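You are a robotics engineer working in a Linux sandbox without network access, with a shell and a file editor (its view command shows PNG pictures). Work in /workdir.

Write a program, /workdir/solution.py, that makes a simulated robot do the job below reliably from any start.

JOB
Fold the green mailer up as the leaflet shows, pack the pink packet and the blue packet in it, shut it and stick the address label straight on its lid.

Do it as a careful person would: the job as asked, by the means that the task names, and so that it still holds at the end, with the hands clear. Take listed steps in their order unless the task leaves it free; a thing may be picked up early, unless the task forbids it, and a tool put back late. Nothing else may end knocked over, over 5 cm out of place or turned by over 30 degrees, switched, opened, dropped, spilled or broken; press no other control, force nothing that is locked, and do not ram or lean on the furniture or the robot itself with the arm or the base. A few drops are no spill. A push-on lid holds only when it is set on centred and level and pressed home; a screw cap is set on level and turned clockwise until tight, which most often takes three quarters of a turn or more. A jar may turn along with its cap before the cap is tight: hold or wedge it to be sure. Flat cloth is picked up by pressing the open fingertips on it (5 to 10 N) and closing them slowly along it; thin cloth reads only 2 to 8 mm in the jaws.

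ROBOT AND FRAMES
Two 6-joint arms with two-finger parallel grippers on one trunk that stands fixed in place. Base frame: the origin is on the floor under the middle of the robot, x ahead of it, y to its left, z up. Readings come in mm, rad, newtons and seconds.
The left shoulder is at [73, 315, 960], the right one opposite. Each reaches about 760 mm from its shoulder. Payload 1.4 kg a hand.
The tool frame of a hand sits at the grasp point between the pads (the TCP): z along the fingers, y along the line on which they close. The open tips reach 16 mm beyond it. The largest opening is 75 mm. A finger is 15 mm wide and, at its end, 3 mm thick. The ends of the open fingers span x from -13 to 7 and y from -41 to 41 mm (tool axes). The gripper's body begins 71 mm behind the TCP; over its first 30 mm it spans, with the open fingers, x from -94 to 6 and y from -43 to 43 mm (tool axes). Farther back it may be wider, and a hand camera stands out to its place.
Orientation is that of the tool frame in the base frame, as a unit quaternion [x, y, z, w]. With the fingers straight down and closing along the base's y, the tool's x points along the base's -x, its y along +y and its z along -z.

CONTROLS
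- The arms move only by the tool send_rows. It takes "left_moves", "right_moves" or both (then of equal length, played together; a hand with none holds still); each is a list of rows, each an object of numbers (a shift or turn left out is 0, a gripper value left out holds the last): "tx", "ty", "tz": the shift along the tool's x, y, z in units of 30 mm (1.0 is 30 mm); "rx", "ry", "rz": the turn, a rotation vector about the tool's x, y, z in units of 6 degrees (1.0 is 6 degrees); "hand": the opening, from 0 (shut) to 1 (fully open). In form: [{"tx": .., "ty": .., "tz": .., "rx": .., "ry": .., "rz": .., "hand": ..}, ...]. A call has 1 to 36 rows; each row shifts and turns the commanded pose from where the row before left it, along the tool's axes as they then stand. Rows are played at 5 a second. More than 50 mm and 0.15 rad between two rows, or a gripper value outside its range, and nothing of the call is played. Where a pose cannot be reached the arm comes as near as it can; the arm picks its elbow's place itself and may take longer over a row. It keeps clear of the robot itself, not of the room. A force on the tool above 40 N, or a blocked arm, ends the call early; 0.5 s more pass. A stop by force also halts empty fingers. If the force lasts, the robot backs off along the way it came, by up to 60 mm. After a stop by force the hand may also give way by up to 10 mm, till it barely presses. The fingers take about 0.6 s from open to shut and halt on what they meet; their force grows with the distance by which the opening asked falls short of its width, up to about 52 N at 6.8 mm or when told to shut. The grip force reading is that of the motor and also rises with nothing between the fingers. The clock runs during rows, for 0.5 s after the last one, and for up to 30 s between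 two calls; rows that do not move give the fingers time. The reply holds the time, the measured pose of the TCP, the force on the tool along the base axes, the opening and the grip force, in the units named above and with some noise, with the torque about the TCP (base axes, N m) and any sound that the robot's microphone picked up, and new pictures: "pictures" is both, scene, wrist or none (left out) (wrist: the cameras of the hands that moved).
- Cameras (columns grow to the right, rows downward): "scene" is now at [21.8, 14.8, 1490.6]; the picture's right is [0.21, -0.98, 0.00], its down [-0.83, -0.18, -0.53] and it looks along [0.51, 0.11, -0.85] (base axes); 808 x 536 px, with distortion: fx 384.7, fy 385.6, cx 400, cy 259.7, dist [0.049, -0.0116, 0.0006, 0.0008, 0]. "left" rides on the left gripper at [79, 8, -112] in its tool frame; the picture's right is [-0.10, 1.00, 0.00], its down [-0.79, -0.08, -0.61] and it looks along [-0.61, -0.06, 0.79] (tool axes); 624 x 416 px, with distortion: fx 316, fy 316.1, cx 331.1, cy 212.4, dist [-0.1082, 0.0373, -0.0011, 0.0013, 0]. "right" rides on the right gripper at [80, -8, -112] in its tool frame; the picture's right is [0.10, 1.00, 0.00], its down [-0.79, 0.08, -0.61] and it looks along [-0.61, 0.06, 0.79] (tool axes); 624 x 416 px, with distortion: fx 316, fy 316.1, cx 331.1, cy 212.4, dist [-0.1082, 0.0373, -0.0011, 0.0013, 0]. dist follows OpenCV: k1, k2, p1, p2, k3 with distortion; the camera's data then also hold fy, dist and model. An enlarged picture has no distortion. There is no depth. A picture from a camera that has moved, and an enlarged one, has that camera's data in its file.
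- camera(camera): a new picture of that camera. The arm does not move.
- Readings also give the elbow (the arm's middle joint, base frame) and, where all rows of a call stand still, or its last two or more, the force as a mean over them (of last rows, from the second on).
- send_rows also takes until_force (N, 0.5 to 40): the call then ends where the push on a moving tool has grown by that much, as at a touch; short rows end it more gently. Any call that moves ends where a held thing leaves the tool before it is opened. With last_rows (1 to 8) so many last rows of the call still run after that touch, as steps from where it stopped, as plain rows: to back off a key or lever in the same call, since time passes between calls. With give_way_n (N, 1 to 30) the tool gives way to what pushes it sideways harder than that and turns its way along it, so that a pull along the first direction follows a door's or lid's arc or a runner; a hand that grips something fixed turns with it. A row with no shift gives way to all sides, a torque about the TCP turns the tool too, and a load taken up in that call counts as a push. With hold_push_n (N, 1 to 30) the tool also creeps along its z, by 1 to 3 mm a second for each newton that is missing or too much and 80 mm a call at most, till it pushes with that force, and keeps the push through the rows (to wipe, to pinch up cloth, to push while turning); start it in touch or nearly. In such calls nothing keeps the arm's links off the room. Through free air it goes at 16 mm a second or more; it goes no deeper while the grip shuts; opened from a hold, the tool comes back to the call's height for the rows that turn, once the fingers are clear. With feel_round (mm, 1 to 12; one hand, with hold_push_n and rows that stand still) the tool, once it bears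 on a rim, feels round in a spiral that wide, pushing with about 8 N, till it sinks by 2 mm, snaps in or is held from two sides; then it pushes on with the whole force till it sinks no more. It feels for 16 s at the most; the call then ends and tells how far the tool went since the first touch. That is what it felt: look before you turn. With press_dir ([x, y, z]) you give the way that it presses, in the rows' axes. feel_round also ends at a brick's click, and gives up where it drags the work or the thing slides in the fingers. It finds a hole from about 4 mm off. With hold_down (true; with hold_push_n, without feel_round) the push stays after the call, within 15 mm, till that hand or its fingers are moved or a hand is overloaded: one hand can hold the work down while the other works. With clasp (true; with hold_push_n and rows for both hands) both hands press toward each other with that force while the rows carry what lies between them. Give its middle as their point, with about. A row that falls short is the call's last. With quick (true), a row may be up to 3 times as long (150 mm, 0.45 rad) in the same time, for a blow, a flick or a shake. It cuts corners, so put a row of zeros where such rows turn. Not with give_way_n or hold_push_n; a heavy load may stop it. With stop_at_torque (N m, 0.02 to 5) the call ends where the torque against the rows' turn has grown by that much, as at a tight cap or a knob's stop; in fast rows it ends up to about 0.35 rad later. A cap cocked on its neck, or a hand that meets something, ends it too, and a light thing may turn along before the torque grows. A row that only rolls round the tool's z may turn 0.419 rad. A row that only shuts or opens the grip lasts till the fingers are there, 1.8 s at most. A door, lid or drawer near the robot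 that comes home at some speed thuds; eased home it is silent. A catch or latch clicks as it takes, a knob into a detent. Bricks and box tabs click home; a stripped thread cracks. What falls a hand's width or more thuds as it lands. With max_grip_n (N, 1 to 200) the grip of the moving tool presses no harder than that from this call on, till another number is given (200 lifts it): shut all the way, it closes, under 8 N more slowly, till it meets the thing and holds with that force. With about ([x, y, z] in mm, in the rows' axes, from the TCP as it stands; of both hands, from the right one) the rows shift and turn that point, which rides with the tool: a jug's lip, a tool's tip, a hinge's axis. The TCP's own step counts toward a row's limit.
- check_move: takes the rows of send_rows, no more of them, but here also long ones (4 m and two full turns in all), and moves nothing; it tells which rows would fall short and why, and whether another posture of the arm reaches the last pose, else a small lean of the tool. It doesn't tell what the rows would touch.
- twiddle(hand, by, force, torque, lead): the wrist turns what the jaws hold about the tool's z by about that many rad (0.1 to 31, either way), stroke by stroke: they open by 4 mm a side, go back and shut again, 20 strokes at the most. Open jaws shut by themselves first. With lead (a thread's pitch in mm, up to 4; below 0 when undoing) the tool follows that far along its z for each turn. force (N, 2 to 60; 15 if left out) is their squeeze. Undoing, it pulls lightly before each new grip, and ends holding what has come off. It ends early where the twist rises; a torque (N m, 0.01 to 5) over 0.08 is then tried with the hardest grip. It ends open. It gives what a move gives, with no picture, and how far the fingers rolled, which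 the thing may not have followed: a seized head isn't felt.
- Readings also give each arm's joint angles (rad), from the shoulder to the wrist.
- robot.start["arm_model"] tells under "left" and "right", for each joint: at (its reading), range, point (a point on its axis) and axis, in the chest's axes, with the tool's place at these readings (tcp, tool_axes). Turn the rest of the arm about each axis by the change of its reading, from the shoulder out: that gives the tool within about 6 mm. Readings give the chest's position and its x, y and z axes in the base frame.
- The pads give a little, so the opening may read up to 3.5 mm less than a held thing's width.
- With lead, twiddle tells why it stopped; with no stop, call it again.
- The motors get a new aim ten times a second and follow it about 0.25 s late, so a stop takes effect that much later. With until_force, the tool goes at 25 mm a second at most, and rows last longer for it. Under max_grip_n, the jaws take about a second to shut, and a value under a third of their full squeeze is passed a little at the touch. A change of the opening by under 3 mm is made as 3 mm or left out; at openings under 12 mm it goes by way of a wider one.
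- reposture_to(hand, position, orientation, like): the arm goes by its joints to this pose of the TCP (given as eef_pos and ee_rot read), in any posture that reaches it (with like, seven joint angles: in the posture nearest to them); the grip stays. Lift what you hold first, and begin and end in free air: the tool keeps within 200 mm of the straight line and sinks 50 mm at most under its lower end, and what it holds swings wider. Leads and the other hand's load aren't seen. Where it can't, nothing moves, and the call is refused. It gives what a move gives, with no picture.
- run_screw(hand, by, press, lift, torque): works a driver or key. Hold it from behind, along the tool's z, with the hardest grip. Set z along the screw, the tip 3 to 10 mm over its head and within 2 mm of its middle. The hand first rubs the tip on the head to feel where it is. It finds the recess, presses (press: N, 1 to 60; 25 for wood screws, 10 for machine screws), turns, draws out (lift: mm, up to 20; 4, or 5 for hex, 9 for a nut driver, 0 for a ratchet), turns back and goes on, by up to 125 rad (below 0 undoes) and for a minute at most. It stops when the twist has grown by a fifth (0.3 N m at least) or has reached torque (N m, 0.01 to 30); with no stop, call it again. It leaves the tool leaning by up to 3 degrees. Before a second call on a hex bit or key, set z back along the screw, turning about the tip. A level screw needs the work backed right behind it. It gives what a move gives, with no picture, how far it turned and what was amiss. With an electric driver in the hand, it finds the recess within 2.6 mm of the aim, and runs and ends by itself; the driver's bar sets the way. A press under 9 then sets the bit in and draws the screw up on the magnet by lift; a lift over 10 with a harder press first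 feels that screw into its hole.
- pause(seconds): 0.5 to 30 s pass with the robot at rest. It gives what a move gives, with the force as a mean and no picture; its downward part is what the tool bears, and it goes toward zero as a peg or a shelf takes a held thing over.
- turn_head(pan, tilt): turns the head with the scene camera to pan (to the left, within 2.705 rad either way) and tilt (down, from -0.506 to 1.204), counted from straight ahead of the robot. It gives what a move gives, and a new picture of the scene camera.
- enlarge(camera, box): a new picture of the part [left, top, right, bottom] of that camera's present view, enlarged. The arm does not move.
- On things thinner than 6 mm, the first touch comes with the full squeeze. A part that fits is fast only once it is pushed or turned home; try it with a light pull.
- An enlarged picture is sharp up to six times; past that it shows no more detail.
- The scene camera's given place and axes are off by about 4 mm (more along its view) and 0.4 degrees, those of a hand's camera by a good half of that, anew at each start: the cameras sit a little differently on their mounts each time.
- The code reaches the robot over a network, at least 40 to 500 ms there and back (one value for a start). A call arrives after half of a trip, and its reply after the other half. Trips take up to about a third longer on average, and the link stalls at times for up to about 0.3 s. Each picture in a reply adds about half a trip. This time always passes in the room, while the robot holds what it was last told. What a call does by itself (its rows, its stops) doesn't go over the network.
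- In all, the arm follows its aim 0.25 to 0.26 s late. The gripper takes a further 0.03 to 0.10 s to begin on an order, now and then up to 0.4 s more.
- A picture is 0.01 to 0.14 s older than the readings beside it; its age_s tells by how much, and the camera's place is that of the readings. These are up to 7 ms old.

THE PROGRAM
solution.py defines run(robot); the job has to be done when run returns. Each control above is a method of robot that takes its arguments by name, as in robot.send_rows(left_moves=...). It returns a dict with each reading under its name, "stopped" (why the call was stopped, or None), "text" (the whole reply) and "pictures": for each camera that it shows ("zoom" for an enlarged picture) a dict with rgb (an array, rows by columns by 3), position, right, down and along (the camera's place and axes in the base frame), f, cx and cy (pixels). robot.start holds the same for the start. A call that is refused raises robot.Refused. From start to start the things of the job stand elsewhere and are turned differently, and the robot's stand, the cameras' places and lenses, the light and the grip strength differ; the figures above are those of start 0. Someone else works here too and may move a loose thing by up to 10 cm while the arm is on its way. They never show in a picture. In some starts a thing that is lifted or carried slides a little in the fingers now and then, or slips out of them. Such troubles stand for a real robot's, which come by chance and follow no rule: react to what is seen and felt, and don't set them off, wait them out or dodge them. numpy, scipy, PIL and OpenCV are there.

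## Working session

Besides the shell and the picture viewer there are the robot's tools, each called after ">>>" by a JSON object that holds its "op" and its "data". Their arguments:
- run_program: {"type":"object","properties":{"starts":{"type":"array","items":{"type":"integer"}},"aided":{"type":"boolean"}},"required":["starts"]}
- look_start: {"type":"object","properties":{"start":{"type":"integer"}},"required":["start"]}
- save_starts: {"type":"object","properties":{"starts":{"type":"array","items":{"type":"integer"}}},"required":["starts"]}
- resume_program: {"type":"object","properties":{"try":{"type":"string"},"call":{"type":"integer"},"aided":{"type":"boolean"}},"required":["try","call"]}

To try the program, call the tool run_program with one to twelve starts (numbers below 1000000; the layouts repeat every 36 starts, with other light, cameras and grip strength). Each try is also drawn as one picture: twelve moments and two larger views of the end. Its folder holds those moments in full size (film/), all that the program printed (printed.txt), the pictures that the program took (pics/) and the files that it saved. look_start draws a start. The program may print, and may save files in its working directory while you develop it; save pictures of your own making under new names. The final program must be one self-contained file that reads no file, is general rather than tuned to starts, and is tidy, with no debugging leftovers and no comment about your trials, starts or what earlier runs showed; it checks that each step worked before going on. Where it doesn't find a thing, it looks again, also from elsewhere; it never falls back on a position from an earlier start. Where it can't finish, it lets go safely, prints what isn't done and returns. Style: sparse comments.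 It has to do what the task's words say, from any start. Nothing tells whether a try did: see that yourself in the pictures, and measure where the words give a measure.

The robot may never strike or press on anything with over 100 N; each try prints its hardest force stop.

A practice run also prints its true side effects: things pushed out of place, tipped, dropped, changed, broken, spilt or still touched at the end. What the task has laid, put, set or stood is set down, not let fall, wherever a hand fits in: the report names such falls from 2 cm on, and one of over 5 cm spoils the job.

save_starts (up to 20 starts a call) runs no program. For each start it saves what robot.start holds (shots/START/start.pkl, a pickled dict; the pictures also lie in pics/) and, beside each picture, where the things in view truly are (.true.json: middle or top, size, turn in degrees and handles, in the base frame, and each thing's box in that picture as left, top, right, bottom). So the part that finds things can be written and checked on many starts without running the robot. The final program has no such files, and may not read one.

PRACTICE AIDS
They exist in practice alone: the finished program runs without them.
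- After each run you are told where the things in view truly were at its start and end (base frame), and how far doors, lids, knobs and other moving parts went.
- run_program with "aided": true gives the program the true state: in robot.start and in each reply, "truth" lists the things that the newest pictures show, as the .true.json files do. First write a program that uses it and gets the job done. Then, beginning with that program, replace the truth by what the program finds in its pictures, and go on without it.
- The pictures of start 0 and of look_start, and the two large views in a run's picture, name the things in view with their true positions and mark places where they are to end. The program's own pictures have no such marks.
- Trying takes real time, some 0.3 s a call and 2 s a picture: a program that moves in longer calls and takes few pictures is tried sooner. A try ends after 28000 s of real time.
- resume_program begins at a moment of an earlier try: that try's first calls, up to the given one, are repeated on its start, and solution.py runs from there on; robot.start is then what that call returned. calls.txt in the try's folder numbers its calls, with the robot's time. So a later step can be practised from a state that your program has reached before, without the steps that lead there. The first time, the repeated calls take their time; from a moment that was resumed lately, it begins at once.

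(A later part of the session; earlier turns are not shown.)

>>> {"op": "run_program", "data": {"starts": [37,38,39,41,42,45,46,83,62,63,65,66], "aided": true}}

```text
start 37: the program ran to its end; ended at 1410 s after 724 calls; force stops 0; side effects: none; picture: runs/091_start37/film.png
truly, at the start (base frame, mm): green mailer middle [377.0, -92.0, 741.0], turned -89.0 degrees; pink packet middle [364.0, 213.0, 749.0], turned -16.0 degrees; green mailer inside top [381.0, -92.0, 743.0], turned -89.0 degrees; blue packet middle [454.0, 333.0, 749.0], turned 12.0 degrees; address label middle [414.0, -404.0, 815.0], turned -73.0 degrees; green mailer right outer wall middle [380.0, -212.0, 741.0], turned to -0.0 degrees (shut 90.0, open 0.0); green mailer left inner wall middle [372.0, 97.0, 741.0], turned to 0.0 degrees (shut 90.0, open 0.0); green mailer right front ear middle [290.0, -205.0, 741.0], turned to -0.0 degrees (shut 90.0, open 0.0); green mailer left wall top middle [373.0, 63.0, 741.0], turned to 0.0 degrees (shut 90.0, open 0.0); green mailer right wall top middle [380.0, -247.0, 741.0], turned to 0.0 degrees (shut 90.0, open 0.0); green mailer left outer wall middle [374.0, 28.0, 741.0], turned to -0.0 degrees (shut 90.0, open 0.0); green mailer left front ear middle [285.0, 17.0, 741.0], turned to -0.0 degrees (shut 90.0, open 0.0); green mailer right inner wall middle [381.0, -281.0, 741.0], turned to 0.0 degrees (shut 90.0, open 0.0); green mailer front wall middle [286.0, -94.0, 741.0], turned to 0.0 degrees (shut 90.0, open 0.0); green mailer right back ear middle [468.0, -201.0, 741.0], turned to 0.0 degrees (shut 90.0, open 0.0); green mailer left back ear middle [463.0, 21.0, 741.0], turned to 0.0 degrees (shut 90.0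, open 0.0)
truly, at the end (base frame, mm): green mailer middle [369.0, -194.0, 741.0], turned -79.0 degrees; pink packet middle [382.0, -233.0, 752.0], turned 11.0 degrees; blue packet middle [365.0, -171.0, 752.0], turned 11.0 degrees; address label middle [371.0, -212.0, 804.0], turned -80.0 degrees; green mailer right wall top middle [385.0, -277.0, 804.0], turned to 90.8 degrees (shut 90.0, open 0.0); label feeder middle [449.0, -393.0, 777.0], turned -73.0 degrees; green mailer right outer wall middle [385.0, -281.0, 773.0], turned to 89.6 degrees (shut 90.0, open 0.0); green mailer right lid wing middle [384.0, -268.0, 779.0], turned to 93.5 degrees (shut 90.0, open 0.0); green mailer right inner wall middle [384.0, -274.0, 773.0], turned to 88.5 degrees (shut 90.0, open 0.0); green mailer lid middle [369.0, -194.0, 802.0], turned to 91.3 degrees (shut 90.0, open 0.0); green mailer front wall middle [310.0, -205.0, 773.0], turned to 89.4 degrees (shut 90.0, open 0.0); green mailer tuck flap middle [313.0, -204.0, 772.0], turned to 88.2 degrees (shut 90.0, open 0.0); teal swab middle [428.0, -567.0, 755.0], turned -6.0 degrees; teal swab middle [425.0, -592.0, 755.0], turned -6.0 degrees; oil stained swab middle [422.0, -617.0, 755.0], turned -6.0 degrees; green mailer back wall middle [426.0, -183.0, 773.0], turned to 91.0 degrees (shut 90.0, open 0.0)
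truly, parts that move: green mailer right outer wall turns from 90 (shut) to 0 (open) degrees: -0 at the start, -0 to 90.4 on the way, 89.6 at the end; green mailer left inner wall turns from 90 (shut) to 0 (open) degrees: 0 at the start, 0 to 109.3 on the way, 90.2 at the end; green mailer right front ear turns from 90 (shut) to 0 (open) degrees: -0 at the start, -69.9 to 141.8 on the way, 89.5 at the end; green mailer left wall top turns from 90 (shut) to 0 (open) degrees: 0 at the start, 0 to 98.6 on the way, 89.2 at the end; green mailer right wall top turns from 90 (shut) to 0 (open) degrees: 0 at the start, 0 to 97.2 on the way, 90.8 at the end; green mailer left outer wall turns from 90 (shut) to 0 (open) degrees: -0 at the start, -0 to 90.4 on the way, 89.6 at the end; green mailer left front ear turns from 90 (shut) to 0 (open) degrees: -0 at the start, -69.9 to 142.7 on the way, 89.5 at the end; green mailer right inner wall turns from 90 (shut) to 0 (open) degrees: 0 at the start, 0 to 109.6 on the way, 88.5 at the end

start 38: the program ran to its end; ended at 1450 s after 772 calls; force stops 0; side effects: none; picture: runs/091_start38/film.png
truly, at the start (base frame, mm): green mailer middle [411.0, -113.0, 741.0], turned -120.0 degrees; pink packet middle [587.0, 105.0, 749.0], turned 84.0 degrees; green mailer inside top [415.0, -115.0, 743.0], turned -120.0 degrees; blue packet middle [511.0, 258.0, 749.0], turned 47.0 degrees; address label middle [604.0, -450.0, 815.0], turned -104.0 degrees; green mailer left front ear middle [391.0, 28.0, 741.0], turned to -0.0 degrees (shut 90.0, open 0.0); green mailer right front ear middle [278.0, -164.0, 741.0], turned to -0.0 degrees (shut 90.0, open 0.0); green mailer right outer wall middle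 [351.0, -217.0, 741.0], turned to -0.0 degrees (shut 90.0, open 0.0); green mailer right wall top middle [333.0, -247.0, 741.0], turned to 0.0 degrees (shut 90.0, open 0.0); green mailer front wall middle [334.0, -67.0, 741.0], turned to 0.0 degrees (shut 90.0, open 0.0); green mailer right inner wall middle [316.0, -276.0, 741.0], turned to 0.0 degrees (shut 90.0, open 0.0); green mailer left wall top middle [490.0, 21.0, 741.0], turned to 0.0 degrees (shut 90.0, open 0.0); green mailer left outer wall middle [472.0, -9.0, 741.0], turned to -0.0 degrees (shut 90.0, open 0.0); green mailer left inner wall middle [507.0, 50.0, 741.0], turned to 0.0 degrees (shut 90.0, open 0.0); green mailer right back ear middle [432.0, -254.0, 741.0], turned to 0.0 degrees (shut 90.0, open 0.0); green mailer back wall middle [490.0, -159.0, 741.0], turned to -0.0 degrees (shut 90.0, open 0.0)
truly, at the end (base frame, mm): green mailer middle [435.0, -5.0, 741.0], turned -74.0 degrees; pink packet middle [449.0, -38.0, 752.0], turned -167.0 degrees; green mailer inside top [439.0, -4.0, 743.0], turned -74.0 degrees; blue packet middle [436.0, 21.0, 752.0], turned 15.0 degrees; address label middle [436.0, -19.0, 804.0], turned -73.0 degrees; green mailer left wall top middle [411.0, 77.0, 804.0], turned to 91.0 degrees (shut 90.0, open 0.0); green mailer left outer wall middle [410.0, 80.0, 773.0], turned to 89.6 degrees (shut 90.0, open 0.0); green mailer left front ear middle [379.0, 67.0, 772.0], turned to 89.5 degrees (shut 90.0, open 0.0); green mailer left inner wall middle [412.0, 73.0, 773.0], turned to 88.4 degrees (shut 90.0, open 0.0); green mailer left lid wing middle [415.0, 64.0, 779.0], turned to 103.2 degrees (shut 90.0, open 0.0); green mailer lid middle [435.0, -5.0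, 802.0], turned to 91.2 degrees (shut 90.0, open 0.0); teal swab middle [496.0, -660.0, 755.0], turned -4.0 degrees; green mailer front wall middle [378.0, -22.0, 773.0], turned to 89.3 degrees (shut 90.0, open 0.0); green mailer tuck flap middle [381.0, -21.0, 772.0], turned to 88.4 degrees (shut 90.0, open 0.0); green mailer right wall top middle [459.0, -87.0, 804.0], turned to 90.7 degrees (shut 90.0, open 0.0)
truly, parts that move: green mailer left front ear turns from 90 (shut) to 0 (open) degrees: -0 at the start, -70.7 to 142.9 on the way, 89.5 at the end; green mailer right front ear turns from 90 (shut) to 0 (open) degrees: -0 at the start, -70.7 to 139.4 on the way, 89.5 at the end; green mailer right outer wall turns from 90 (shut) to 0 (open) degrees: -0 at the start, -0 to 90.4 on the way, 89.6 at the end; green mailer right wall top turns from 90 (shut) to 0 (open) degrees: 0 at the start, 0 to 98.3 on the way, 90.7 at the end; green mailer front wall turns from 90 (shut) to 0 (open) degrees: 0 at the start, 0 to 158.7 on the way, 89.3 at the end; green mailer right inner wall turns from 90 (shut) to 0 (open) degrees: 0 at the start, 0 to 109 on the way, 88.6 at the end; green mailer left wall top turns from 90 (shut) to 0 (open) degrees: 0 at the start, 0 to 91.2 on the way, 91 at the end; green mailer left outer wall turns from 90 (shut) to 0 (open) degrees: -0 at the start, -0.2 to 90.4 on the way, 89.6 at the end

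start 39: the program ran to its end; ended at 680 s after 337 calls; force stops 0; side effects: none; picture: runs/091_start39/film.png
truly, at the start (base frame, mm): green mailer middle [419.0, -120.0, 742.0], turned -89.0 degrees; pink packet middle [240.0, 92.0, 749.0], turned 17.0 degrees; green mailer inside top [423.0, -120.0, 743.0], turned -89.0 degrees; blue packet middle [358.0, 181.0, 749.0], turned -41.0 degrees; address label middle [419.0, -448.0, 815.0], turned -70.0 degrees; green mailer right front ear middle [331.0, -232.0, 742.0], turned to -0.0 degrees (shut 90.0, open 0.0); green mailer right outer wall middle [420.0, -240.0, 742.0], turned to -0.0 degrees (shut 90.0, open 0.0); green mailer right wall top middle [420.0, -275.0, 742.0], turned to -0.0 degrees (shut 90.0, open 0.0); green mailer right inner wall middle [421.0, -309.0, 742.0], turned to -0.0 degrees (shut 90.0, open 0.0); green mailer front wall middle [328.0, -121.0, 742.0], turned to -0.0 degrees (shut 90.0, open 0.0); green mailer right back ear middle [509.0, -230.0, 742.0], turned to -0.0 degrees (shut 90.0, open 0.0); green mailer left front ear middle [328.0, -10.0, 742.0], turned to -0.0 degrees (shut 90.0, open 0.0); green mailer back wall middle [509.0, -119.0, 742.0], turned to -0.0 degrees (shut 90.0, open 0.0); label feeder middle [454.0, -435.0, 777.0], turned -70.0 degrees; green mailer left wall top middle [417.0, 35.0, 742.0], turned to -0.0 degrees (shut 90.0, open 0.0); green mailer left outer wall middle [417.0, 0.0, 742.0], turned to -0.0 degrees (shut 90.0, open 0.0)
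truly, at the end (base frame, mm): green mailer middle [366.0, -59.0, 762.0], turned -92.0 degrees; pink packet middle [311.0, 393.0, 749.0], turned 3.0 degrees; blue packet middle [307.0, 331.0, 749.0], turned 13.0 degrees; address label middle [419.0, -448.0, 815.0], turned -70.0 degrees; green mailer front wall middle [320.0, -57.0, 813.0], turned to 88.0 degrees (shut 90.0, open 0.0); green mailer right front ear middle [299.0, -161.0, 817.0], turned to -40.8 degrees (shut 90.0, open 0.0); green mailer left front ear middle [308.0, 48.0, 817.0], turned to -40.8 degrees (shut 90.0, open 0.0); green mailer right outer wall middle [361.0, -179.0, 763.0], turned to 0.4 degrees (shut 90.0, open 0.0); green mailer right wall top middle [360.0, -213.0, 763.0], turned to 1.2 degrees (shut 90.0, open 0.0); green mailer right inner wall middle [359.0, -248.0, 764.0], turned to 1.2 degrees (shut 90.0, open 0.0); green mailer left outer wall middle [370.0, 61.0, 763.0], turned to 0.3 degrees (shut 90.0, open 0.0); green mailer back wall middle [452.0, -62.0, 742.0], turned to 20.2 degrees (shut 90.0, open 0.0); green mailer right back ear middle [447.0, -173.0, 742.0], turned to 1.3 degrees (shut 90.0, open 0.0); green mailer left wall top middle [372.0, 96.0, 763.0], turned to 1.1 degrees (shut 90.0, open 0.0); green mailer left inner wall middle [374.0, 130.0, 764.0], turned to 1.1 degrees (shut 90.0, open 0.0); green mailer left back ear middle [455.0, 49.0, 742.0], turned to 0.1 degrees (shut 90.0, open 0.0)
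truly, parts that move: green mailer right front ear turns from 90 (shut) to 0 (open) degrees: -0 at the start, -71.8 to -0 on the way, -40.8 at the end; green mailer right outer wall turns from 90 (shut) to 0 (open) degrees: -0 at the start, -0 to 0.8 on the way, 0.4 at the end; green mailer right wall top turns from 90 (shut) to 0 (open) degrees: -0 at the start, -0 to 1.3 on the way, 1.2 at the end; green mailer right inner wall turns from 90 (shut) to 0 (open) degrees: -0 at the start, -0 to 1.2 on the way, 1.2 at the end; green mailer front wall turns from 90 (shut) to 0 (open) degrees: -0 at the start, -0 to 159 on the way, 88 at the end; green mailer right back ear turns from 90 (shut) to 0 (open) degrees: -0 at the start, -0 to 1.4 on the way, 1.3 at the end; green mailer left front ear turns from 90 (shut) to 0 (open) degrees: -0 at the start, -71.8 to -0 on the way, -40.8 at the end; green mailer back wall turns from 90 (shut) to 0 (open) degrees: -0 at the start, -0 to 56.3 on the way, 20.2 at the end

start 41: the program ran to its end; ended at 2077 s after 968 calls; force stops 2, the hardest at 41 N; side effects: none; picture: runs/091_start41/film.png
truly, at the start (base frame, mm): green mailer middle [364.0, -8.0, 742.0], turned -2.0 degrees; pink packet middle [286.0, 386.0, 749.0], turned 111.0 degrees; green mailer inside top [364.0, -4.0, 743.0], turned -2.0 degrees; blue packet middle [451.0, 397.0, 749.0], turned -107.0 degrees; address label middle [395.0, -253.0, 815.0], turned -109.0 degrees; green mailer tuck flap middle [372.0, 256.0, 742.0], turned to 0.0 degrees (shut 90.0, open 0.0); green mailer left lid wing middle [269.0, 175.0, 742.0], turned to -0.0 degrees (shut 90.0, open 0.0); green mailer lid middle [369.0, 171.0, 742.0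], turned to 0.0 degrees (shut 90.0, open 0.0); teal swab middle [451.0, -461.0, 755.0], turned 2.0 degrees; teal swab middle [452.0, -486.0, 755.0], turned 2.0 degrees; label feeder middle [430.0, -265.0, 777.0], turned -109.0 degrees; oil stained swab middle [453.0, -511.0, 755.0], turned 2.0 degrees; green mailer left back ear middle [255.0, 84.0, 742.0], turned to -0.0 degrees (shut 90.0, open 0.0); teal swab middle [454.0, -536.0, 755.0], turned 2.0 degrees; green mailer back wall middle [366.0, 82.0, 742.0], turned to -0.1 degrees (shut 90.0, open 0.0); green mailer right lid wing middle [469.0, 169.0, 742.0], turned to -0.0 degrees (shut 90.0, open 0.0)
truly, at the end (base frame, mm): green mailer middle [388.0, -29.0, 741.0], turned -77.0 degrees; pink packet middle [399.0, -60.0, 752.0], turned 10.0 degrees; blue packet middle [386.0, 3.0, 752.0], turned -170.0 degrees; address label middle [393.0, -50.0, 804.0], turned -77.0 degrees; teal swab middle [451.0, -461.0, 755.0], turned 2.0 degrees; teal swab middle [452.0, -486.0, 755.0], turned 2.0 degrees; label feeder middle [431.0, -265.0, 777.0], turned -111.0 degrees; oil stained swab middle [453.0, -511.0, 755.0], turned 2.0 degrees; teal swab middle [454.0, -536.0, 755.0], turned 2.0 degrees; swab rest middle [454.0, -536.0, 747.0], turned -88.0 degrees; teal swab middle [456.0, -561.0, 755.0], turned 2.0 degrees; teal swab middle [457.0, -586.0, 755.0], turned 2.0 degrees; teal swab middle [458.0, -611.0, 755.0], turned 2.0 degrees; mailer leaflet middle [637.0, 410.0, 873.0], turned -87.0 degrees; green mailer right wall top middle [407.0, -112.0, 805.0], turned to 86.6 degrees (shut 90.0, open 0.0); green mailer right outer wall middle [408.0, -116.0, 773.0], turned to 89.6 degrees (shut 90.0, open 0.0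)
truly, parts that move: green mailer tuck flap turns from 90 (shut) to 0 (open) degrees: 0 at the start, 0 to 115.2 on the way, 88.3 at the end; green mailer left lid wing turns from 90 (shut) to 0 (open) degrees: -0 at the start, -1.5 to 172 on the way, 103.2 at the end; green mailer lid turns from 90 (shut) to 0 (open) degrees: 0 at the start, -50.2 to 91.3 on the way, 91.3 at the end; green mailer left back ear turns from 90 (shut) to 0 (open) degrees: -0 at the start, -75.8 to 141.1 on the way, 89.5 at the end; green mailer back wall turns from 90 (shut) to 0 (open) degrees: -0.1 at the start, -0.1 to 161.6 on the way, 91 at the end; green mailer right lid wing turns from 90 (shut) to 0 (open) degrees: -0 at the start, -0 to 172 on the way, 93.8 at the end; green mailer front wall turns from 90 (shut) to 0 (open) degrees: -0 at the start, -0 to 158.5 on the way, 89.4 at the end; green mailer left outer wall turns from 90 (shut) to 0 (open) degrees: -0 at the start, -0 to 90.4 on the way, 89.6 at the end

start 42: the program ran to its end; ended at 1633 s after 856 calls; force stops 1, the hardest at 40 N; side effects: none; picture: runs/091_start42/film.png
truly, at the start (base frame, mm): green mailer middle [439.0, 66.0, 742.0], turned -87.0 degrees; pink packet middle [293.0, 384.0, 749.0], turned 34.0 degrees; green mailer inside top [443.0, 66.0, 743.0], turned -87.0 degrees; blue packet middle [441.0, 268.0, 752.0], turned -117.0 degrees; address label middle [540.0, -277.0, 815.0], turned -57.0 degrees; green mailer right front ear middle [356.0, -49.0, 742.0], turned to -0.0 degrees (shut 90.0, open 0.0); green mailer front wall middle [349.0, 62.0, 742.0], turned to -0.0 degrees (shut 90.0, open 0.0); green mailer left front ear middle [345.0, 173.0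, 742.0], turned to -0.0 degrees (shut 90.0, open 0.0); green mailer left wall top middle [432.0, 221.0, 742.0], turned to -0.1 degrees (shut 90.0, open 0.0); green mailer left inner wall middle [431.0, 255.0, 742.0], turned to -0.1 degrees (shut 90.0, open 0.0); green mailer left outer wall middle [434.0, 186.0, 742.0], turned to 0.1 degrees (shut 90.0, open 0.0); green mailer right outer wall middle [445.0, -54.0, 742.0], turned to 0.0 degrees (shut 90.0, open 0.0); green mailer right wall top middle [447.0, -89.0, 742.0], turned to -0.0 degrees (shut 90.0, open 0.0); green mailer right inner wall middle [448.0, -123.0, 742.0], turned to 0.0 degrees (shut 90.0, open 0.0); green mailer left back ear middle [523.0, 181.0, 741.0], turned to -0.0 degrees (shut 90.0, open 0.0); green mailer right back ear middle [534.0, -41.0, 741.0], turned to 0.0 degrees (shut 90.0, open 0.0)
truly, at the end (base frame, mm): green mailer middle [375.0, -187.0, 741.0], turned -78.0 degrees; pink packet middle [388.0, -219.0, 752.0], turned 10.0 degrees; blue packet middle [372.0, -157.0, 752.0], turned -169.0 degrees; address label middle [377.0, -202.0, 804.0], turned -78.0 degrees; green mailer right wall top middle [392.0, -271.0, 805.0], turned to 89.7 degrees (shut 90.0, open 0.0); teal swab middle [426.0, -437.0, 755.0], turned 2.0 degrees; teal swab middle [427.0, -462.0, 755.0], turned 2.0 degrees; green mailer right outer wall middle [393.0, -274.0, 773.0], turned to 89.6 degrees (shut 90.0, open 0.0); green mailer right lid wing middle [391.0, -261.0, 779.0], turned to 93.6 degrees (shut 90.0, open 0.0); green mailer right inner wall middle [391.0, -267.0, 774.0], turned to 89.6 degrees (shut 90.0, open 0.0); oil stained swab middle [427.0, -487.0, 755.0], turned 2.0 degrees;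 teal swab middle [428.0, -512.0, 755.0], turned 2.0 degrees; teal swab middle [429.0, -537.0, 755.0], turned 2.0 degrees; swab rest middle [428.0, -512.0, 747.0], turned -88.0 degrees; green mailer lid middle [376.0, -187.0, 802.0], turned to 91.4 degrees (shut 90.0, open 0.0); green mailer front wall middle [317.0, -199.0, 773.0], turned to 89.4 degrees (shut 90.0, open 0.0)
truly, parts that move: green mailer right front ear turns from 90 (shut) to 0 (open) degrees: -0 at the start, -70.7 to 142.4 on the way, 89.5 at the end; green mailer front wall turns from 90 (shut) to 0 (open) degrees: -0 at the start, -0 to 158.7 on the way, 89.4 at the end; green mailer left front ear turns from 90 (shut) to 0 (open) degrees: -0 at the start, -70.7 to 140.9 on the way, 89.5 at the end; green mailer left wall top turns from 90 (shut) to 0 (open) degrees: -0.1 at the start, -0.1 to 98.6 on the way, 90.2 at the end; green mailer left inner wall turns from 90 (shut) to 0 (open) degrees: -0.1 at the start, -0.1 to 103.5 on the way, 89.1 at the end; green mailer left outer wall turns from 90 (shut) to 0 (open) degrees: 0.1 at the start, -0.6 to 90.4 on the way, 89.6 at the end; green mailer right outer wall turns from 90 (shut) to 0 (open) degrees: 0 at the start, 0 to 90.4 on the way, 89.6 at the end; green mailer right wall top turns from 90 (shut) to 0 (open) degrees: -0 at the start, -0 to 96.2 on the way, 89.7 at the end

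start 45: the program ran to its end; ended at 1739 s after 880 calls; force stops 0; side effects: none; picture: runs/091_start45/film.png
truly, at the start (base frame, mm): green mailer middle [321.0, -78.0, 741.0], turned -73.0 degrees; pink packet middle [318.0, 300.0, 749.0], turned -88.0 degrees; green mailer inside top [325.0, -77.0, 743.0], turned -73.0 degrees; blue packet middle [428.0, 393.0, 749.0], turned -37.0 degrees; address label middle [453.0, -270.0, 815.0], turned -115.0 degrees; green mailer left inner wall middle [266.0, 103.0, 741.0], turned to 0.0 degrees (shut 90.0, open 0.0); green mailer front wall middle [235.0, -104.0, 741.0], turned to 0.0 degrees (shut 90.0, open 0.0); green mailer left wall top middle [276.0, 70.0, 741.0], turned to 0.0 degrees (shut 90.0, open 0.0); green mailer left outer wall middle [286.0, 37.0, 741.0], turned to -0.0 degrees (shut 90.0, open 0.0); green mailer left back ear middle [374.0, 55.0, 741.0], turned to 0.0 degrees (shut 90.0, open 0.0); green mailer left front ear middle [203.0, 2.0, 741.0], turned to -0.0 degrees (shut 90.0, open 0.0); green mailer right front ear middle [268.0, -210.0, 741.0], turned to -0.0 degrees (shut 90.0, open 0.0); green mailer right outer wall middle [356.0, -193.0, 741.0], turned to -0.0 degrees (shut 90.0, open 0.0); green mailer back wall middle [408.0, -51.0, 741.0], turned to -0.0 degrees (shut 90.0, open 0.0); green mailer left lid wing middle [464.0, 71.0, 741.0], turned to 0.0 degrees (shut 90.0, open 0.0); green mailer right wall top middle [366.0, -226.0, 741.0], turned to 0.0 degrees (shut 90.0, open 0.0)
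truly, at the end (base frame, mm): green mailer middle [393.0, -114.0, 741.0], turned -82.0 degrees; pink packet middle [414.0, -152.0, 752.0], turned 7.0 degrees; green mailer inside top [397.0, -113.0, 743.0], turned -82.0 degrees; blue packet middle [391.0, -84.0, 752.0], turned 6.0 degrees; address label middle [395.0, -131.0, 804.0], turned -83.0 degrees; teal swab middle [339.0, -533.0, 755.0], turned -6.0 degrees; teal swab middle [337.0, -558.0, 755.0], turned -6.0 degrees; green mailer right wall top middle [405.0, -198.0, 805.0], turned to 86.0 degrees (shut 90.0, open 0.0); swab rest middle [331.0, -608.0, 747.0], turned -96.0 degrees; label feeder middle [487.0, -286.0, 777.0], turned -115.0 degrees; green mailer right outer wall middle [405.0, -202.0, 773.0], turned to 89.6 degrees (shut 90.0, open 0.0); green mailer right lid wing middle [404.0, -189.0, 779.0], turned to 92.9 degrees (shut 90.0, open 0.0); green mailer right inner wall middle [404.0, -195.0, 774.0], turned to 93.3 degrees (shut 90.0, open 0.0); green mailer lid middle [394.0, -114.0, 802.0], turned to 91.4 degrees (shut 90.0, open 0.0); green mailer front wall middle [335.0, -122.0, 773.0], turned to 89.4 degrees (shut 90.0, open 0.0); green mailer tuck flap middle [338.0, -121.0, 772.0], turned to 88.2 degrees (shut 90.0, open 0.0)
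truly, parts that move: green mailer left inner wall turns from 90 (shut) to 0 (open) degrees: 0 at the start, 0 to 102.1 on the way, 88.3 at the end; green mailer front wall turns from 90 (shut) to 0 (open) degrees: 0 at the start, 0 to 158.7 on the way, 89.4 at the end; green mailer left wall top turns from 90 (shut) to 0 (open) degrees: 0 at the start, -0.1 to 98.3 on the way, 91.1 at the end; green mailer left outer wall turns from 90 (shut) to 0 (open) degrees: -0 at the start, -0 to 90.4 on the way, 89.6 at the end; green mailer left back ear turns from 90 (shut) to 0 (open) degrees: 0 at the start, -76.1 to 140.3 on the way, 89.5 at the end; green mailer left front ear turns from 90 (shut) to 0 (open) degrees: -0 at the start, -70.6 to 143.1 on the way, 89.5 at the end; green mailer right front ear turns from 90 (shut) to 0 (open) degrees: -0 at the start, -70.6 to 141.1 on the way, 89.5 at the end; green mailer right outer wall turns from 90 (shut) to 0 (open) degrees: -0 at the start, -0 to 90.4 on the way, 89.6 at the end

start 46: the program ran to its end; ended at 1715 s after 841 calls; force stops 0; side effects: none; picture: runs/091_start46/film.png
truly, at the start (base frame, mm): green mailer middle [396.0, -167.0, 742.0], turned 30.0 degrees; pink packet middle [372.0, 278.0, 749.0], turned -53.0 degrees; green mailer inside top [394.0, -164.0, 743.0], turned 30.0 degrees; blue packet middle [493.0, 213.0, 749.0], turned -2.0 degrees; address label middle [415.0, -412.0, 815.0], turned -71.0 degrees; green mailer left front ear middle [344.0, -300.0, 742.0], turned to -0.0 degrees (shut 90.0, open 0.0); green mailer tuck flap middle [265.0, 62.0, 741.0], turned to 0.0 degrees (shut 90.0, open 0.0); green mailer left outer wall middle [292.0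, -227.0, 742.0], turned to -0.0 degrees (shut 90.0, open 0.0); green mailer front wall middle [441.0, -246.0, 742.0], turned to -0.0 degrees (shut 90.0, open 0.0); green mailer left wall top middle [262.0, -244.0, 742.0], turned to -0.0 degrees (shut 90.0, open 0.0); green mailer right lid wing middle [394.0, 39.0, 742.0], turned to -0.0 degrees (shut 90.0, open 0.0); label feeder middle [450.0, -400.0, 777.0], turned -71.0 degrees; green mailer lid middle [307.0, -12.0, 742.0], turned to -0.0 degrees (shut 90.0, open 0.0); green mailer left inner wall middle [232.0, -261.0, 742.0], turned to -0.0 degrees (shut 90.0, open 0.0); green mailer left back ear middle [256.0, -145.0, 742.0], turned to -0.0 degrees (shut 90.0, open 0.0); green mailer back wall middle [351.0, -89.0, 742.0], turned to -0.0 degrees (shut 90.0, open 0.0)
truly, at the end (base frame, mm): green mailer middle [370.0, -186.0, 741.0], turned -80.0 degrees; pink packet middle [376.0, -220.0, 752.0], turned 9.0 degrees; blue packet middle [366.0, -156.0, 752.0], turned 8.0 degrees; address label middle [373.0, -201.0, 804.0], turned -81.0 degrees; green mailer right wall top middle [385.0, -270.0, 805.0], turned to 87.9 degrees (shut 90.0, open 0.0); label feeder middle [450.0, -400.0, 777.0], turned -71.0 degrees; green mailer right outer wall middle [385.0, -273.0, 773.0], turned to 89.6 degrees (shut 90.0, open 0.0); green mailer right lid wing middle [384.0, -260.0, 779.0], turned to 93.5 degrees (shut 90.0, open 0.0); green mailer right inner wall middle [384.0, -266.0, 774.0], turned to 91.5 degrees (shut 90.0, open 0.0); teal swab middle [424.0, -524.0, 755.0], turned -3.0 degrees; teal swab middle [423.0, -549.0, 755.0], turned -3.0 degrees; green mailer lid middle [370.0, -186.0, 802.0], turned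 to 91.3 degrees (shut 90.0, open 0.0); green mailer front wall middle [311.0, -197.0, 773.0], turned to 89.4 degrees (shut 90.0, open 0.0); oil stained swab middle [421.0, -573.0, 755.0], turned -3.0 degrees; green mailer tuck flap middle [314.0, -196.0, 772.0], turned to 88.2 degrees (shut 90.0, open 0.0); teal swab middle [420.0, -598.0, 755.0], turned -3.0 degrees
truly, parts that move: green mailer left front ear turns from 90 (shut) to 0 (open) degrees: -0 at the start, -68.5 to 142.7 on the way, 89.5 at the end; green mailer tuck flap turns from 90 (shut) to 0 (open) degrees: 0 at the start, 0 to 115.2 on the way, 88.2 at the end; green mailer left outer wall turns from 90 (shut) to 0 (open) degrees: -0 at the start, -0.2 to 90.4 on the way, 89.6 at the end; green mailer front wall turns from 90 (shut) to 0 (open) degrees: -0 at the start, -0 to 158 on the way, 89.4 at the end; green mailer left wall top turns from 90 (shut) to 0 (open) degrees: -0 at the start, -0.2 to 98.6 on the way, 90.6 at the end; green mailer right lid wing turns from 90 (shut) to 0 (open) degrees: -0 at the start, -0 to 172 on the way, 93.5 at the end; green mailer lid turns from 90 (shut) to 0 (open) degrees: -0 at the start, -50 to 91.4 on the way, 91.3 at the end; green mailer left inner wall turns from 90 (shut) to 0 (open) degrees: -0 at the start, -0 to 108.8 on the way, 88.7 at the end

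start 83: the program ran to its end; ended at 843 s after 402 calls; force stops 2, the hardest at 47 N; side effects: none; picture: runs/091_start83/film.png
truly, at the start (base frame, mm): green mailer middle [291.0, -127.0, 741.0], turned -124.0 degrees; pink packet middle [425.0, 162.0, 749.0], turned -113.0 degrees; green mailer inside top [294.0, -129.0, 743.0], turned -124.0 degrees; blue packet middle [298.0, 149.0, 749.0], turned 90.0 degrees; address label middle [215.0, -498.0, 815.0], turned -83.0 degrees; green mailer left front ear middle [279.0, 15.0, 741.0], turned to -0.0 degrees (shut 90.0, open 0.0); green mailer left outer wall middle [358.0, -28.0, 741.0], turned to -0.0 degrees (shut 90.0, open 0.0); green mailer left wall top middle [378.0, 1.0, 741.0], turned to 0.0 degrees (shut 90.0, open 0.0); green mailer front wall middle [216.0, -76.0, 741.0], turned to 0.0 degrees (shut 90.0, open 0.0); green mailer left inner wall middle [397.0, 29.0, 741.0], turned to 0.0 degrees (shut 90.0, open 0.0); green mailer right back ear middle [302.0, -269.0, 741.0], turned to 0.0 degrees (shut 90.0, open 0.0); green mailer left back ear middle [427.0, -85.0, 741.0], turned to 0.0 degrees (shut 90.0, open 0.0); green mailer right outer wall middle [223.0, -226.0, 741.0], turned to -0.0 degrees (shut 90.0, open 0.0); green mailer right wall top middle [203.0, -255.0, 741.0], turned to 0.0 degrees (shut 90.0, open 0.0); green mailer right lid wing middle [383.0, -311.0, 741.0], turned to 0.0 degrees (shut 90.0, open 0.0); green mailer right inner wall middle [184.0, -284.0, 741.0], turned to 0.0 degrees (shut 90.0, open 0.0)
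truly, at the end (base frame, mm): green mailer middle [357.0, -140.0, 741.0], turned -84.0 degrees; pink packet middle [324.0, 219.0, 749.0], turned -130.0 degrees; green mailer inside top [361.0, -140.0, 743.0], turned -84.0 degrees; blue packet middle [258.0, 184.0, 749.0], turned 105.0 degrees; label feeder middle [252.0, -493.0, 777.0], turned -83.0 degrees; mailer leaflet middle [449.0, 196.0, 816.0], turned 168.0 degrees; green mailer right front ear middle [289.0, -253.0, 770.0], turned to -39.8 degrees (shut 90.0, open 0.0); green mailer right inner wall middle [376.0, -328.0, 743.0], turned to 1.1 degrees (shut 90.0, open 0.0); green mailer right wall top middle [373.0, -294.0, 742.0], turned to 1.1 degrees (shut 90.0, open 0.0); green mailer right outer wall middle [369.0, -259.0, 742.0], turned to 0.2 degrees (shut 90.0, open 0.0); teal swab middle [347.0, -628.0, 755.0], turned -4.0 degrees; teal swab middle [346.0, -653.0, 755.0], turned -4.0 degrees; green mailer right back ear middle [455.0, -241.0, 753.0], turned to 1.2 degrees (shut 90.0, open 0.0); green mailer front wall middle [294.0, -146.0, 772.0], turned to 83.4 degrees (shut 90.0, open 0.0); oil stained swab middle [344.0, -678.0, 755.0], turned -4.0 degrees; teal swab middle [342.0, -703.0, 755.0], turned -4.0 degrees
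truly, parts that move: green mailer left front ear turns from 90 (shut) to 0 (open) degrees: -0 at the start, -72.3 to -0 on the way, -41.3 at the end; green mailer left outer wall turns from 90 (shut) to 0 (open) degrees: -0 at the start, -1.1 to 4.1 on the way, 0.4 at the end; green mailer left wall top turns from 90 (shut) to 0 (open) degrees: 0 at the start, -1.1 to 1.3 on the way, 0.1 at the end; green mailer front wall turns from 90 (shut) to 0 (open) degrees: 0 at the start, 0 to 159.2 on the way, 83.4 at the end; green mailer left inner wall turns from 90 (shut) to 0 (open) degrees: 0 at the start, -0.4 to 0 on the way, -0.1 at the end; green mailer right back ear turns from 90 (shut) to 0 (open) degrees: 0 at the start, 0 to 1.4 on the way, 1.2 at the end; green mailer left back ear turns from 90 (shut) to 0 (open) degrees: 0 at the start, -0.9 to 6 on the way, 1.3 at the end; green mailer right outer wall turns from 90 (shut) to 0 (open) degrees: -0 at the start, -0 to 3.9 on the way, 0.2 at the end

start 62: the program ran to its end; ended at 1515 s after 766 calls; force stops 0; side effects: none; picture: runs/091_start62/film.png
truly, at the start (base frame, mm): green mailer middle [477.0, -65.0, 741.0], turned -118.0 degrees; pink packet middle [556.0, 313.0, 749.0], turned 113.0 degrees; green mailer inside top [481.0, -67.0, 743.0], turned -118.0 degrees; blue packet middle [649.0, 197.0, 749.0], turned -134.0 degrees; address label middle [544.0, -396.0, 815.0], turned -82.0 degrees; green mailer right front ear middle [346.0, -121.0, 741.0], turned to -0.0 degrees (shut 90.0, open 0.0); green mailer right outer wall middle [421.0, -171.0, 741.0], turned to -0.0 degrees (shut 90.0, open 0.0); green mailer left front ear middle [452.0, 75.0, 741.0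], turned to -0.0 degrees (shut 90.0, open 0.0); green mailer right wall top middle [404.0, -202.0, 741.0], turned to 0.0 degrees (shut 90.0, open 0.0); green mailer front wall middle [398.0, -23.0, 741.0], turned to 0.0 degrees (shut 90.0, open 0.0); green mailer right inner wall middle [388.0, -232.0, 741.0], turned to 0.0 degrees (shut 90.0, open 0.0); green mailer right back ear middle [503.0, -205.0, 741.0], turned to 0.0 degrees (shut 90.0, open 0.0); green mailer left outer wall middle [534.0, 40.0, 741.0], turned to -0.0 degrees (shut 90.0, open 0.0); green mailer left wall top middle [551.0, 71.0, 741.0], turned to 0.0 degrees (shut 90.0, open 0.0); green mailer left inner wall middle [567.0, 101.0, 741.0], turned to 0.0 degrees (shut 90.0, open 0.0); green mailer back wall middle [557.0, -108.0, 741.0], turned to -0.0 degrees (shut 90.0, open 0.0)
truly, at the end (base frame, mm): green mailer middle [397.0, -196.0, 741.0], turned -73.0 degrees; pink packet middle [408.0, -230.0, 752.0], turned -164.0 degrees; blue packet middle [390.0, -170.0, 752.0], turned -164.0 degrees; address label middle [400.0, -213.0, 804.0], turned -73.0 degrees; green mailer right wall top middle [422.0, -277.0, 804.0], turned to 90.8 degrees (shut 90.0, open 0.0); green mailer right lid wing middle [420.0, -268.0, 779.0], turned to 93.7 degrees (shut 90.0, open 0.0); green mailer right outer wall middle [423.0, -281.0, 773.0], turned to 89.6 degrees (shut 90.0, open 0.0); green mailer right inner wall middle [421.0, -274.0, 773.0], turned to 88.5 degrees (shut 90.0, open 0.0); green mailer front wall middle [340.0, -213.0, 773.0], turned to 89.4 degrees (shut 90.0, open 0.0); green mailer lid middle [397.0, -196.0, 802.0], turned to 91.4 degrees (shut 90.0, open 0.0); green mailer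 tuck flap middle [343.0, -212.0, 772.0], turned to 88.2 degrees (shut 90.0, open 0.0); teal swab middle [514.0, -557.0, 755.0], turned -4.0 degrees; green mailer left wall top middle [372.0, -114.0, 805.0], turned to 89.8 degrees (shut 90.0, open 0.0); green mailer back wall middle [453.0, -179.0, 773.0], turned to 90.9 degrees (shut 90.0, open 0.0); label feeder middle [581.0, -391.0, 777.0], turned -82.0 degrees; teal swab middle [513.0, -582.0, 755.0], turned -4.0 degrees
truly, parts that move: green mailer right front ear turns from 90 (shut) to 0 (open) degrees: -0 at the start, -71.4 to 143.1 on the way, 89.5 at the end; green mailer right outer wall turns from 90 (shut) to 0 (open) degrees: -0 at the start, -0.8 to 90.4 on the way, 89.6 at the end; green mailer left front ear turns from 90 (shut) to 0 (open) degrees: -0 at the start, -71.4 to 144 on the way, 89.5 at the end; green mailer right wall top turns from 90 (shut) to 0 (open) degrees: 0 at the start, 0 to 97.8 on the way, 90.8 at the end; green mailer front wall turns from 90 (shut) to 0 (open) degrees: 0 at the start, 0 to 158.9 on the way, 89.4 at the end; green mailer right inner wall turns from 90 (shut) to 0 (open) degrees: 0 at the start, 0 to 108.1 on the way, 88.5 at the end; green mailer right back ear turns from 90 (shut) to 0 (open) degrees: 0 at the start, -54.5 to 136.2 on the way, 89.5 at the end; green mailer left outer wall turns from 90 (shut) to 0 (open) degrees: -0 at the start, -0 to 90.4 on the way, 89.6 at the end

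start 63: the program ran to its end; ended at 2201 s after 966 calls; force stops 0; side effects: none; picture: runs/091_start63/film.png
truly, at the start (base frame, mm): green mailer middle [535.0, -111.0, 742.0], turned 85.0 degrees; pink packet middle [475.0, 291.0, 749.0], turned 174.0 degrees; green mailer inside top [531.0, -111.0, 743.0], turned 85.0 degrees; blue packet middle [516.0, 187.0, 749.0], turned -34.0 degrees; address label middle [389.0, -369.0, 815.0], turned -124.0 degrees; green mailer left lid wing middle [346.0, -194.0, 742.0], turned to -0.0 degrees (shut 90.0, open 0.0); green mailer left back ear middle [436.0, -213.0, 742.0], turned to -0.0 degrees (shut 90.0, open 0.0); green mailer lid middle [356.0, -94.0, 742.0], turned to -0.0 degrees (shut 90.0, open 0.0); green mailer right lid wing middle [365.0, 6.0, 742.0], turned to -0.0 degrees (shut 90.0, open 0.0); green mailer back wall middle [445.0, -102.0, 742.0], turned to -0.0 degrees (shut 90.0, open 0.0); green mailer tuck flap middle [271.0, -86.0, 741.0], turned to 0.0 degrees (shut 90.0, open 0.0); green mailer left outer wall middle [524.0, -230.0, 742.0], turned to -0.0 degrees (shut 90.0, open 0.0); green mailer right back ear middle [456.0, 8.0, 742.0], turned to -0.0 degrees (shut 90.0, open 0.0); label feeder middle [419.0, -390.0, 777.0], turned -124.0 degrees; green mailer left wall top middle [520.0, -265.0, 742.0], turned to -0.0 degrees (shut 90.0, open 0.0); green mailer left inner wall middle [517.0, -299.0, 742.0], turned to -0.0 degrees (shut 90.0, open 0.0)
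truly, at the end (base frame, mm): green mailer middle [400.0, 82.0, 741.0], turned -86.0 degrees; pink packet middle [404.0, 47.0, 752.0], turned -177.0 degrees; green mailer inside top [404.0, 82.0, 743.0], turned -86.0 degrees; blue packet middle [395.0, 109.0, 752.0], turned 3.0 degrees; address label middle [389.0, -369.0, 815.0], turned -124.0 degrees; label feeder middle [419.0, -390.0, 777.0], turned -124.0 degrees; teal swab middle [421.0, -560.0, 755.0], turned -5.0 degrees; teal swab middle [419.0, -585.0, 755.0], turned -5.0 degrees; green mailer left wall top middle [394.0, 167.0, 805.0], turned to 89.9 degrees (shut 90.0, open 0.0); oil stained swab middle [417.0, -610.0, 755.0], turned -5.0 degrees; teal swab middle [415.0, -635.0, 755.0], turned -5.0 degrees; green mailer left front ear middle [361.0, 164.0, 772.0], turned to 89.5 degrees (shut 90.0, open 0.0); green mailer left outer wall middle [394.0, 170.0, 773.0], turned to 89.6 degrees (shut 90.0, open 0.0); swab rest middle [415.0, -635.0, 747.0], turned -95.0 degrees; green mailer left inner wall middle [394.0, 163.0, 774.0], turned to 89.4 degrees (shut 90.0, open 0.0); green mailer left lid wing middle [396.0, 154.0, 779.0], turned to 103.2 degrees (shut 90.0, open 0.0)
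truly, parts that move: green mailer left lid wing turns from 90 (shut) to 0 (open) degrees: -0 at the start, -1.5 to 172 on the way, 103.2 at the end; green mailer left back ear turns from 90 (shut) to 0 (open) degrees: -0 at the start, -76.5 to 137.3 on the way, 89.5 at the end; green mailer lid turns from 90 (shut) to 0 (open) degrees: -0 at the start, -51.3 to 91.5 on the way, 91.5 at the end; green mailer right lid wing turns from 90 (shut) to 0 (open) degrees: -0 at the start, -0 to 172 on the way, 100.7 at the end; green mailer back wall turns from 90 (shut) to 0 (open) degrees: -0 at the start, -0 to 161.8 on the way, 90.8 at the end; green mailer tuck flap turns from 90 (shut) to 0 (open) degrees: 0 at the start, 0 to 115.2 on the way, 88.1 at the end; green mailer left outer wall turns from 90 (shut) to 0 (open) degrees: -0 at the start, -0.1 to 90.4 on the way, 89.6 at the end; green mailer right back ear turns from 90 (shut) to 0 (open) degrees: -0 at the start, -45.6 to 145.7 on the way, 89.5 at the end

start 65: the program ran to its end; ended at 1688 s after 827 calls; force stops 0; side effects: none; picture: runs/091_start65/film.png
truly, at the start (base frame, mm): green mailer middle [466.0, -84.0, 741.0], turned -117.0 degrees; pink packet middle [374.0, 210.0, 749.0], turned -122.0 degrees; green mailer inside top [470.0, -85.0, 743.0], turned -117.0 degrees; blue packet middle [562.0, 274.0, 749.0], turned -114.0 degrees; address label middle [440.0, -447.0, 815.0], turned -71.0 degrees; green mailer right wall top middle [396.0, -222.0, 741.0], turned to 0.0 degrees (shut 90.0, open 0.0); green mailer right front ear middle [336.0, -142.0, 741.0], turned to -0.0 degrees (shut 90.0, open 0.0); green mailer right inner wall middle [381.0, -252.0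, 741.0], turned to 0.0 degrees (shut 90.0, open 0.0); green mailer right outer wall middle [412.0, -191.0, 741.0], turned to -0.0 degrees (shut 90.0, open 0.0); green mailer right back ear middle [495.0, -223.0, 741.0], turned to 0.0 degrees (shut 90.0, open 0.0); green mailer front wall middle [386.0, -43.0, 741.0], turned to 0.0 degrees (shut 90.0, open 0.0); green mailer left front ear middle [437.0, 56.0, 741.0], turned to -0.0 degrees (shut 90.0, open 0.0); green mailer back wall middle [547.0, -125.0, 741.0], turned to -0.0 degrees (shut 90.0, open 0.0); label feeder middle [475.0, -435.0, 777.0], turned -71.0 degrees; green mailer right lid wing middle [581.0, -255.0, 741.0], turned to 0.0 degrees (shut 90.0, open 0.0); green mailer left outer wall middle [521.0, 23.0, 741.0], turned to -0.0 degrees (shut 90.0, open 0.0)
truly, at the end (base frame, mm): green mailer middle [405.0, -191.0, 741.0], turned -79.0 degrees; pink packet middle [414.0, -228.0, 752.0], turned -168.0 degrees; blue packet middle [400.0, -164.0, 752.0], turned -170.0 degrees; address label middle [405.0, -205.0, 804.0], turned -79.0 degrees; green mailer right wall top middle [422.0, -275.0, 805.0], turned to 87.1 degrees (shut 90.0, open 0.0); label feeder middle [475.0, -435.0, 777.0], turned -71.0 degrees; green mailer right outer wall middle [422.0, -278.0, 773.0], turned to 89.6 degrees (shut 90.0, open 0.0); green mailer right lid wing middle [420.0, -265.0, 779.0], turned to 94.4 degrees (shut 90.0, open 0.0); green mailer right inner wall middle [421.0, -271.0, 774.0], turned to 92.2 degrees (shut 90.0, open 0.0); green mailer front wall middle [347.0, -203.0, 773.0], turned to 89.3 degrees (shut 90.0, open 0.0); green mailer lid middle [406.0, -191.0, 802.0], turned to 91.3 degrees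 (shut 90.0, open 0.0); green mailer tuck flap middle [350.0, -202.0, 772.0], turned to 88.3 degrees (shut 90.0, open 0.0); teal swab middle [520.0, -553.0, 755.0], turned -4.0 degrees; green mailer back wall middle [463.0, -180.0, 773.0], turned to 91.0 degrees (shut 90.0, open 0.0); teal swab middle [519.0, -578.0, 755.0], turned -4.0 degrees; green mailer left wall top middle [389.0, -108.0, 805.0], turned to 89.9 degrees (shut 90.0, open 0.0)
truly, parts that move: green mailer right wall top turns from 90 (shut) to 0 (open) degrees: 0 at the start, 0 to 87.4 on the way, 87.1 at the end; green mailer right front ear turns from 90 (shut) to 0 (open) degrees: -0 at the start, -72.8 to 149.3 on the way, 89.5 at the end; green mailer right inner wall turns from 90 (shut) to 0 (open) degrees: 0 at the start, 0 to 103.1 on the way, 92.2 at the end; green mailer right outer wall turns from 90 (shut) to 0 (open) degrees: -0 at the start, -0 to 90.4 on the way, 89.6 at the end; green mailer right back ear turns from 90 (shut) to 0 (open) degrees: 0 at the start, -48.2 to 145.9 on the way, 89.5 at the end; green mailer front wall turns from 90 (shut) to 0 (open) degrees: 0 at the start, 0 to 159.4 on the way, 89.3 at the end; green mailer left front ear turns from 90 (shut) to 0 (open) degrees: -0 at the start, -72.8 to 139.4 on the way, 89.5 at the end; green mailer back wall turns from 90 (shut) to 0 (open) degrees: -0 at the start, -0 to 161.8 on the way, 91 at the end

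start 66: the program ran to its end; ended at 1676 s after 800 calls; force stops 0; side effects: none; picture: runs/091_start66/film.png
truly, at the start (base frame, mm): green mailer middle [384.0, -34.0, 742.0], turned 133.0 degrees; pink packet middle [333.0, 243.0, 749.0], turned 161.0 degrees; green mailer inside top [381.0, -36.0, 743.0], turned 133.0 degrees; blue packet middle [494.0, 350.0, 749.0], turned -51.0 degrees; address label middle [523.0, -282.0, 815.0], turned -130.0 degrees; green mailer back wall middle [317.0, -95.0, 742.0], turned to -0.0 degrees (shut 90.0, open 0.0); green mailer lid middle [252.0, -156.0, 742.0], turned to -0.0 degrees (shut 90.0, open 0.0); green mailer left lid wing middle [320.0, -230.0, 742.0], turned to -0.0 degrees (shut 90.0, open 0.0); green mailer left back ear middle [394.0, -176.0, 742.0], turned to -0.0 degrees (shut 90.0, open 0.0); green mailer right lid wing middle [184.0, -83.0, 742.0], turned to -0.0 degrees (shut 90.0, open 0.0); green mailer right back ear middle [243.0, -13.0, 742.0], turned to -0.0 degrees (shut 90.0, open 0.0); green mailer tuck flap middle [190.0, -214.0, 741.0], turned to 0.0 degrees (shut 90.0, open 0.0); green mailer left outer wall middle [466.0, -121.0, 742.0], turned to -0.0 degrees (shut 90.0, open 0.0); green mailer right inner wall middle [255.0, 105.0, 742.0], turned to -0.0 degrees (shut 90.0, open 0.0); green mailer right wall top middle [278.0, 80.0, 742.0], turned to -0.0 degrees (shut 90.0, open 0.0); green mailer right front ear middle [373.0, 109.0, 742.0], turned to -0.0 degrees (shut 90.0, open 0.0)
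truly, at the end (base frame, mm): green mailer middle [375.0, -200.0, 741.0], turned -78.0 degrees; pink packet middle [379.0, -236.0, 752.0], turned -169.0 degrees; blue packet middle [376.0, -169.0, 752.0], turned 8.0 degrees; address label middle [523.0, -282.0, 815.0], turned -130.0 degrees; green mailer right wall top middle [392.0, -284.0, 805.0], turned to 89.4 degrees (shut 90.0, open 0.0); green mailer right front ear middle [360.0, -291.0, 772.0], turned to 89.5 degrees (shut 90.0, open 0.0); green mailer right outer wall middle [393.0, -287.0, 773.0], turned to 89.6 degrees (shut 90.0, open 0.0); green mailer right lid wing middle [391.0, -274.0, 779.0], turned to 94.4 degrees (shut 90.0, open 0.0); green mailer right inner wall middle [391.0, -280.0, 774.0], turned to 90.0 degrees (shut 90.0, open 0.0); green mailer lid middle [375.0, -200.0, 802.0], turned to 91.1 degrees (shut 90.0, open 0.0); teal swab middle [421.0, -549.0, 755.0], turned -4.0 degrees; green mailer front wall middle [317.0, -213.0, 773.0], turned to 89.2 degrees (shut 90.0, open 0.0); green mailer tuck flap middle [320.0, -212.0, 772.0], turned to 88.5 degrees (shut 90.0, open 0.0); teal swab middle [419.0, -574.0, 755.0], turned -4.0 degrees; oil stained swab middle [418.0, -599.0, 755.0], turned -4.0 degrees; teal swab middle [416.0, -624.0, 755.0], turned -4.0 degrees
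truly, parts that move: green mailer back wall turns from 90 (shut) to 0 (open) degrees: -0 at the start, -0 to 161.8 on the way, 91.2 at the end; green mailer lid turns from 90 (shut) to 0 (open) degrees: -0 at the start, -51.2 to 91.1 on the way, 91.1 at the end; green mailer left lid wing turns from 90 (shut) to 0 (open) degrees: -0 at the start, -0.5 to 172 on the way, 103.2 at the end; green mailer left back ear turns from 90 (shut) to 0 (open) degrees: -0 at the start, -76.6 to 139.3 on the way, 89.5 at the end; green mailer right lid wing turns from 90 (shut) to 0 (open) degrees: -0 at the start, -0 to 172 on the way, 94.4 at the end; green mailer right back ear turns from 90 (shut) to 0 (open) degrees: -0 at the start, -52.4 to 139.5 on the way, 89.5 at the end; green mailer tuck flap turns from 90 (shut) to 0 (open) degrees: 0 at the start, 0 to 115.2 on the way, 88.5 at the end; green mailer left outer wall turns from 90 (shut) to 0 (open) degrees: -0 at the start, -0 to 90.4 on the way, 89.6 at the end
```

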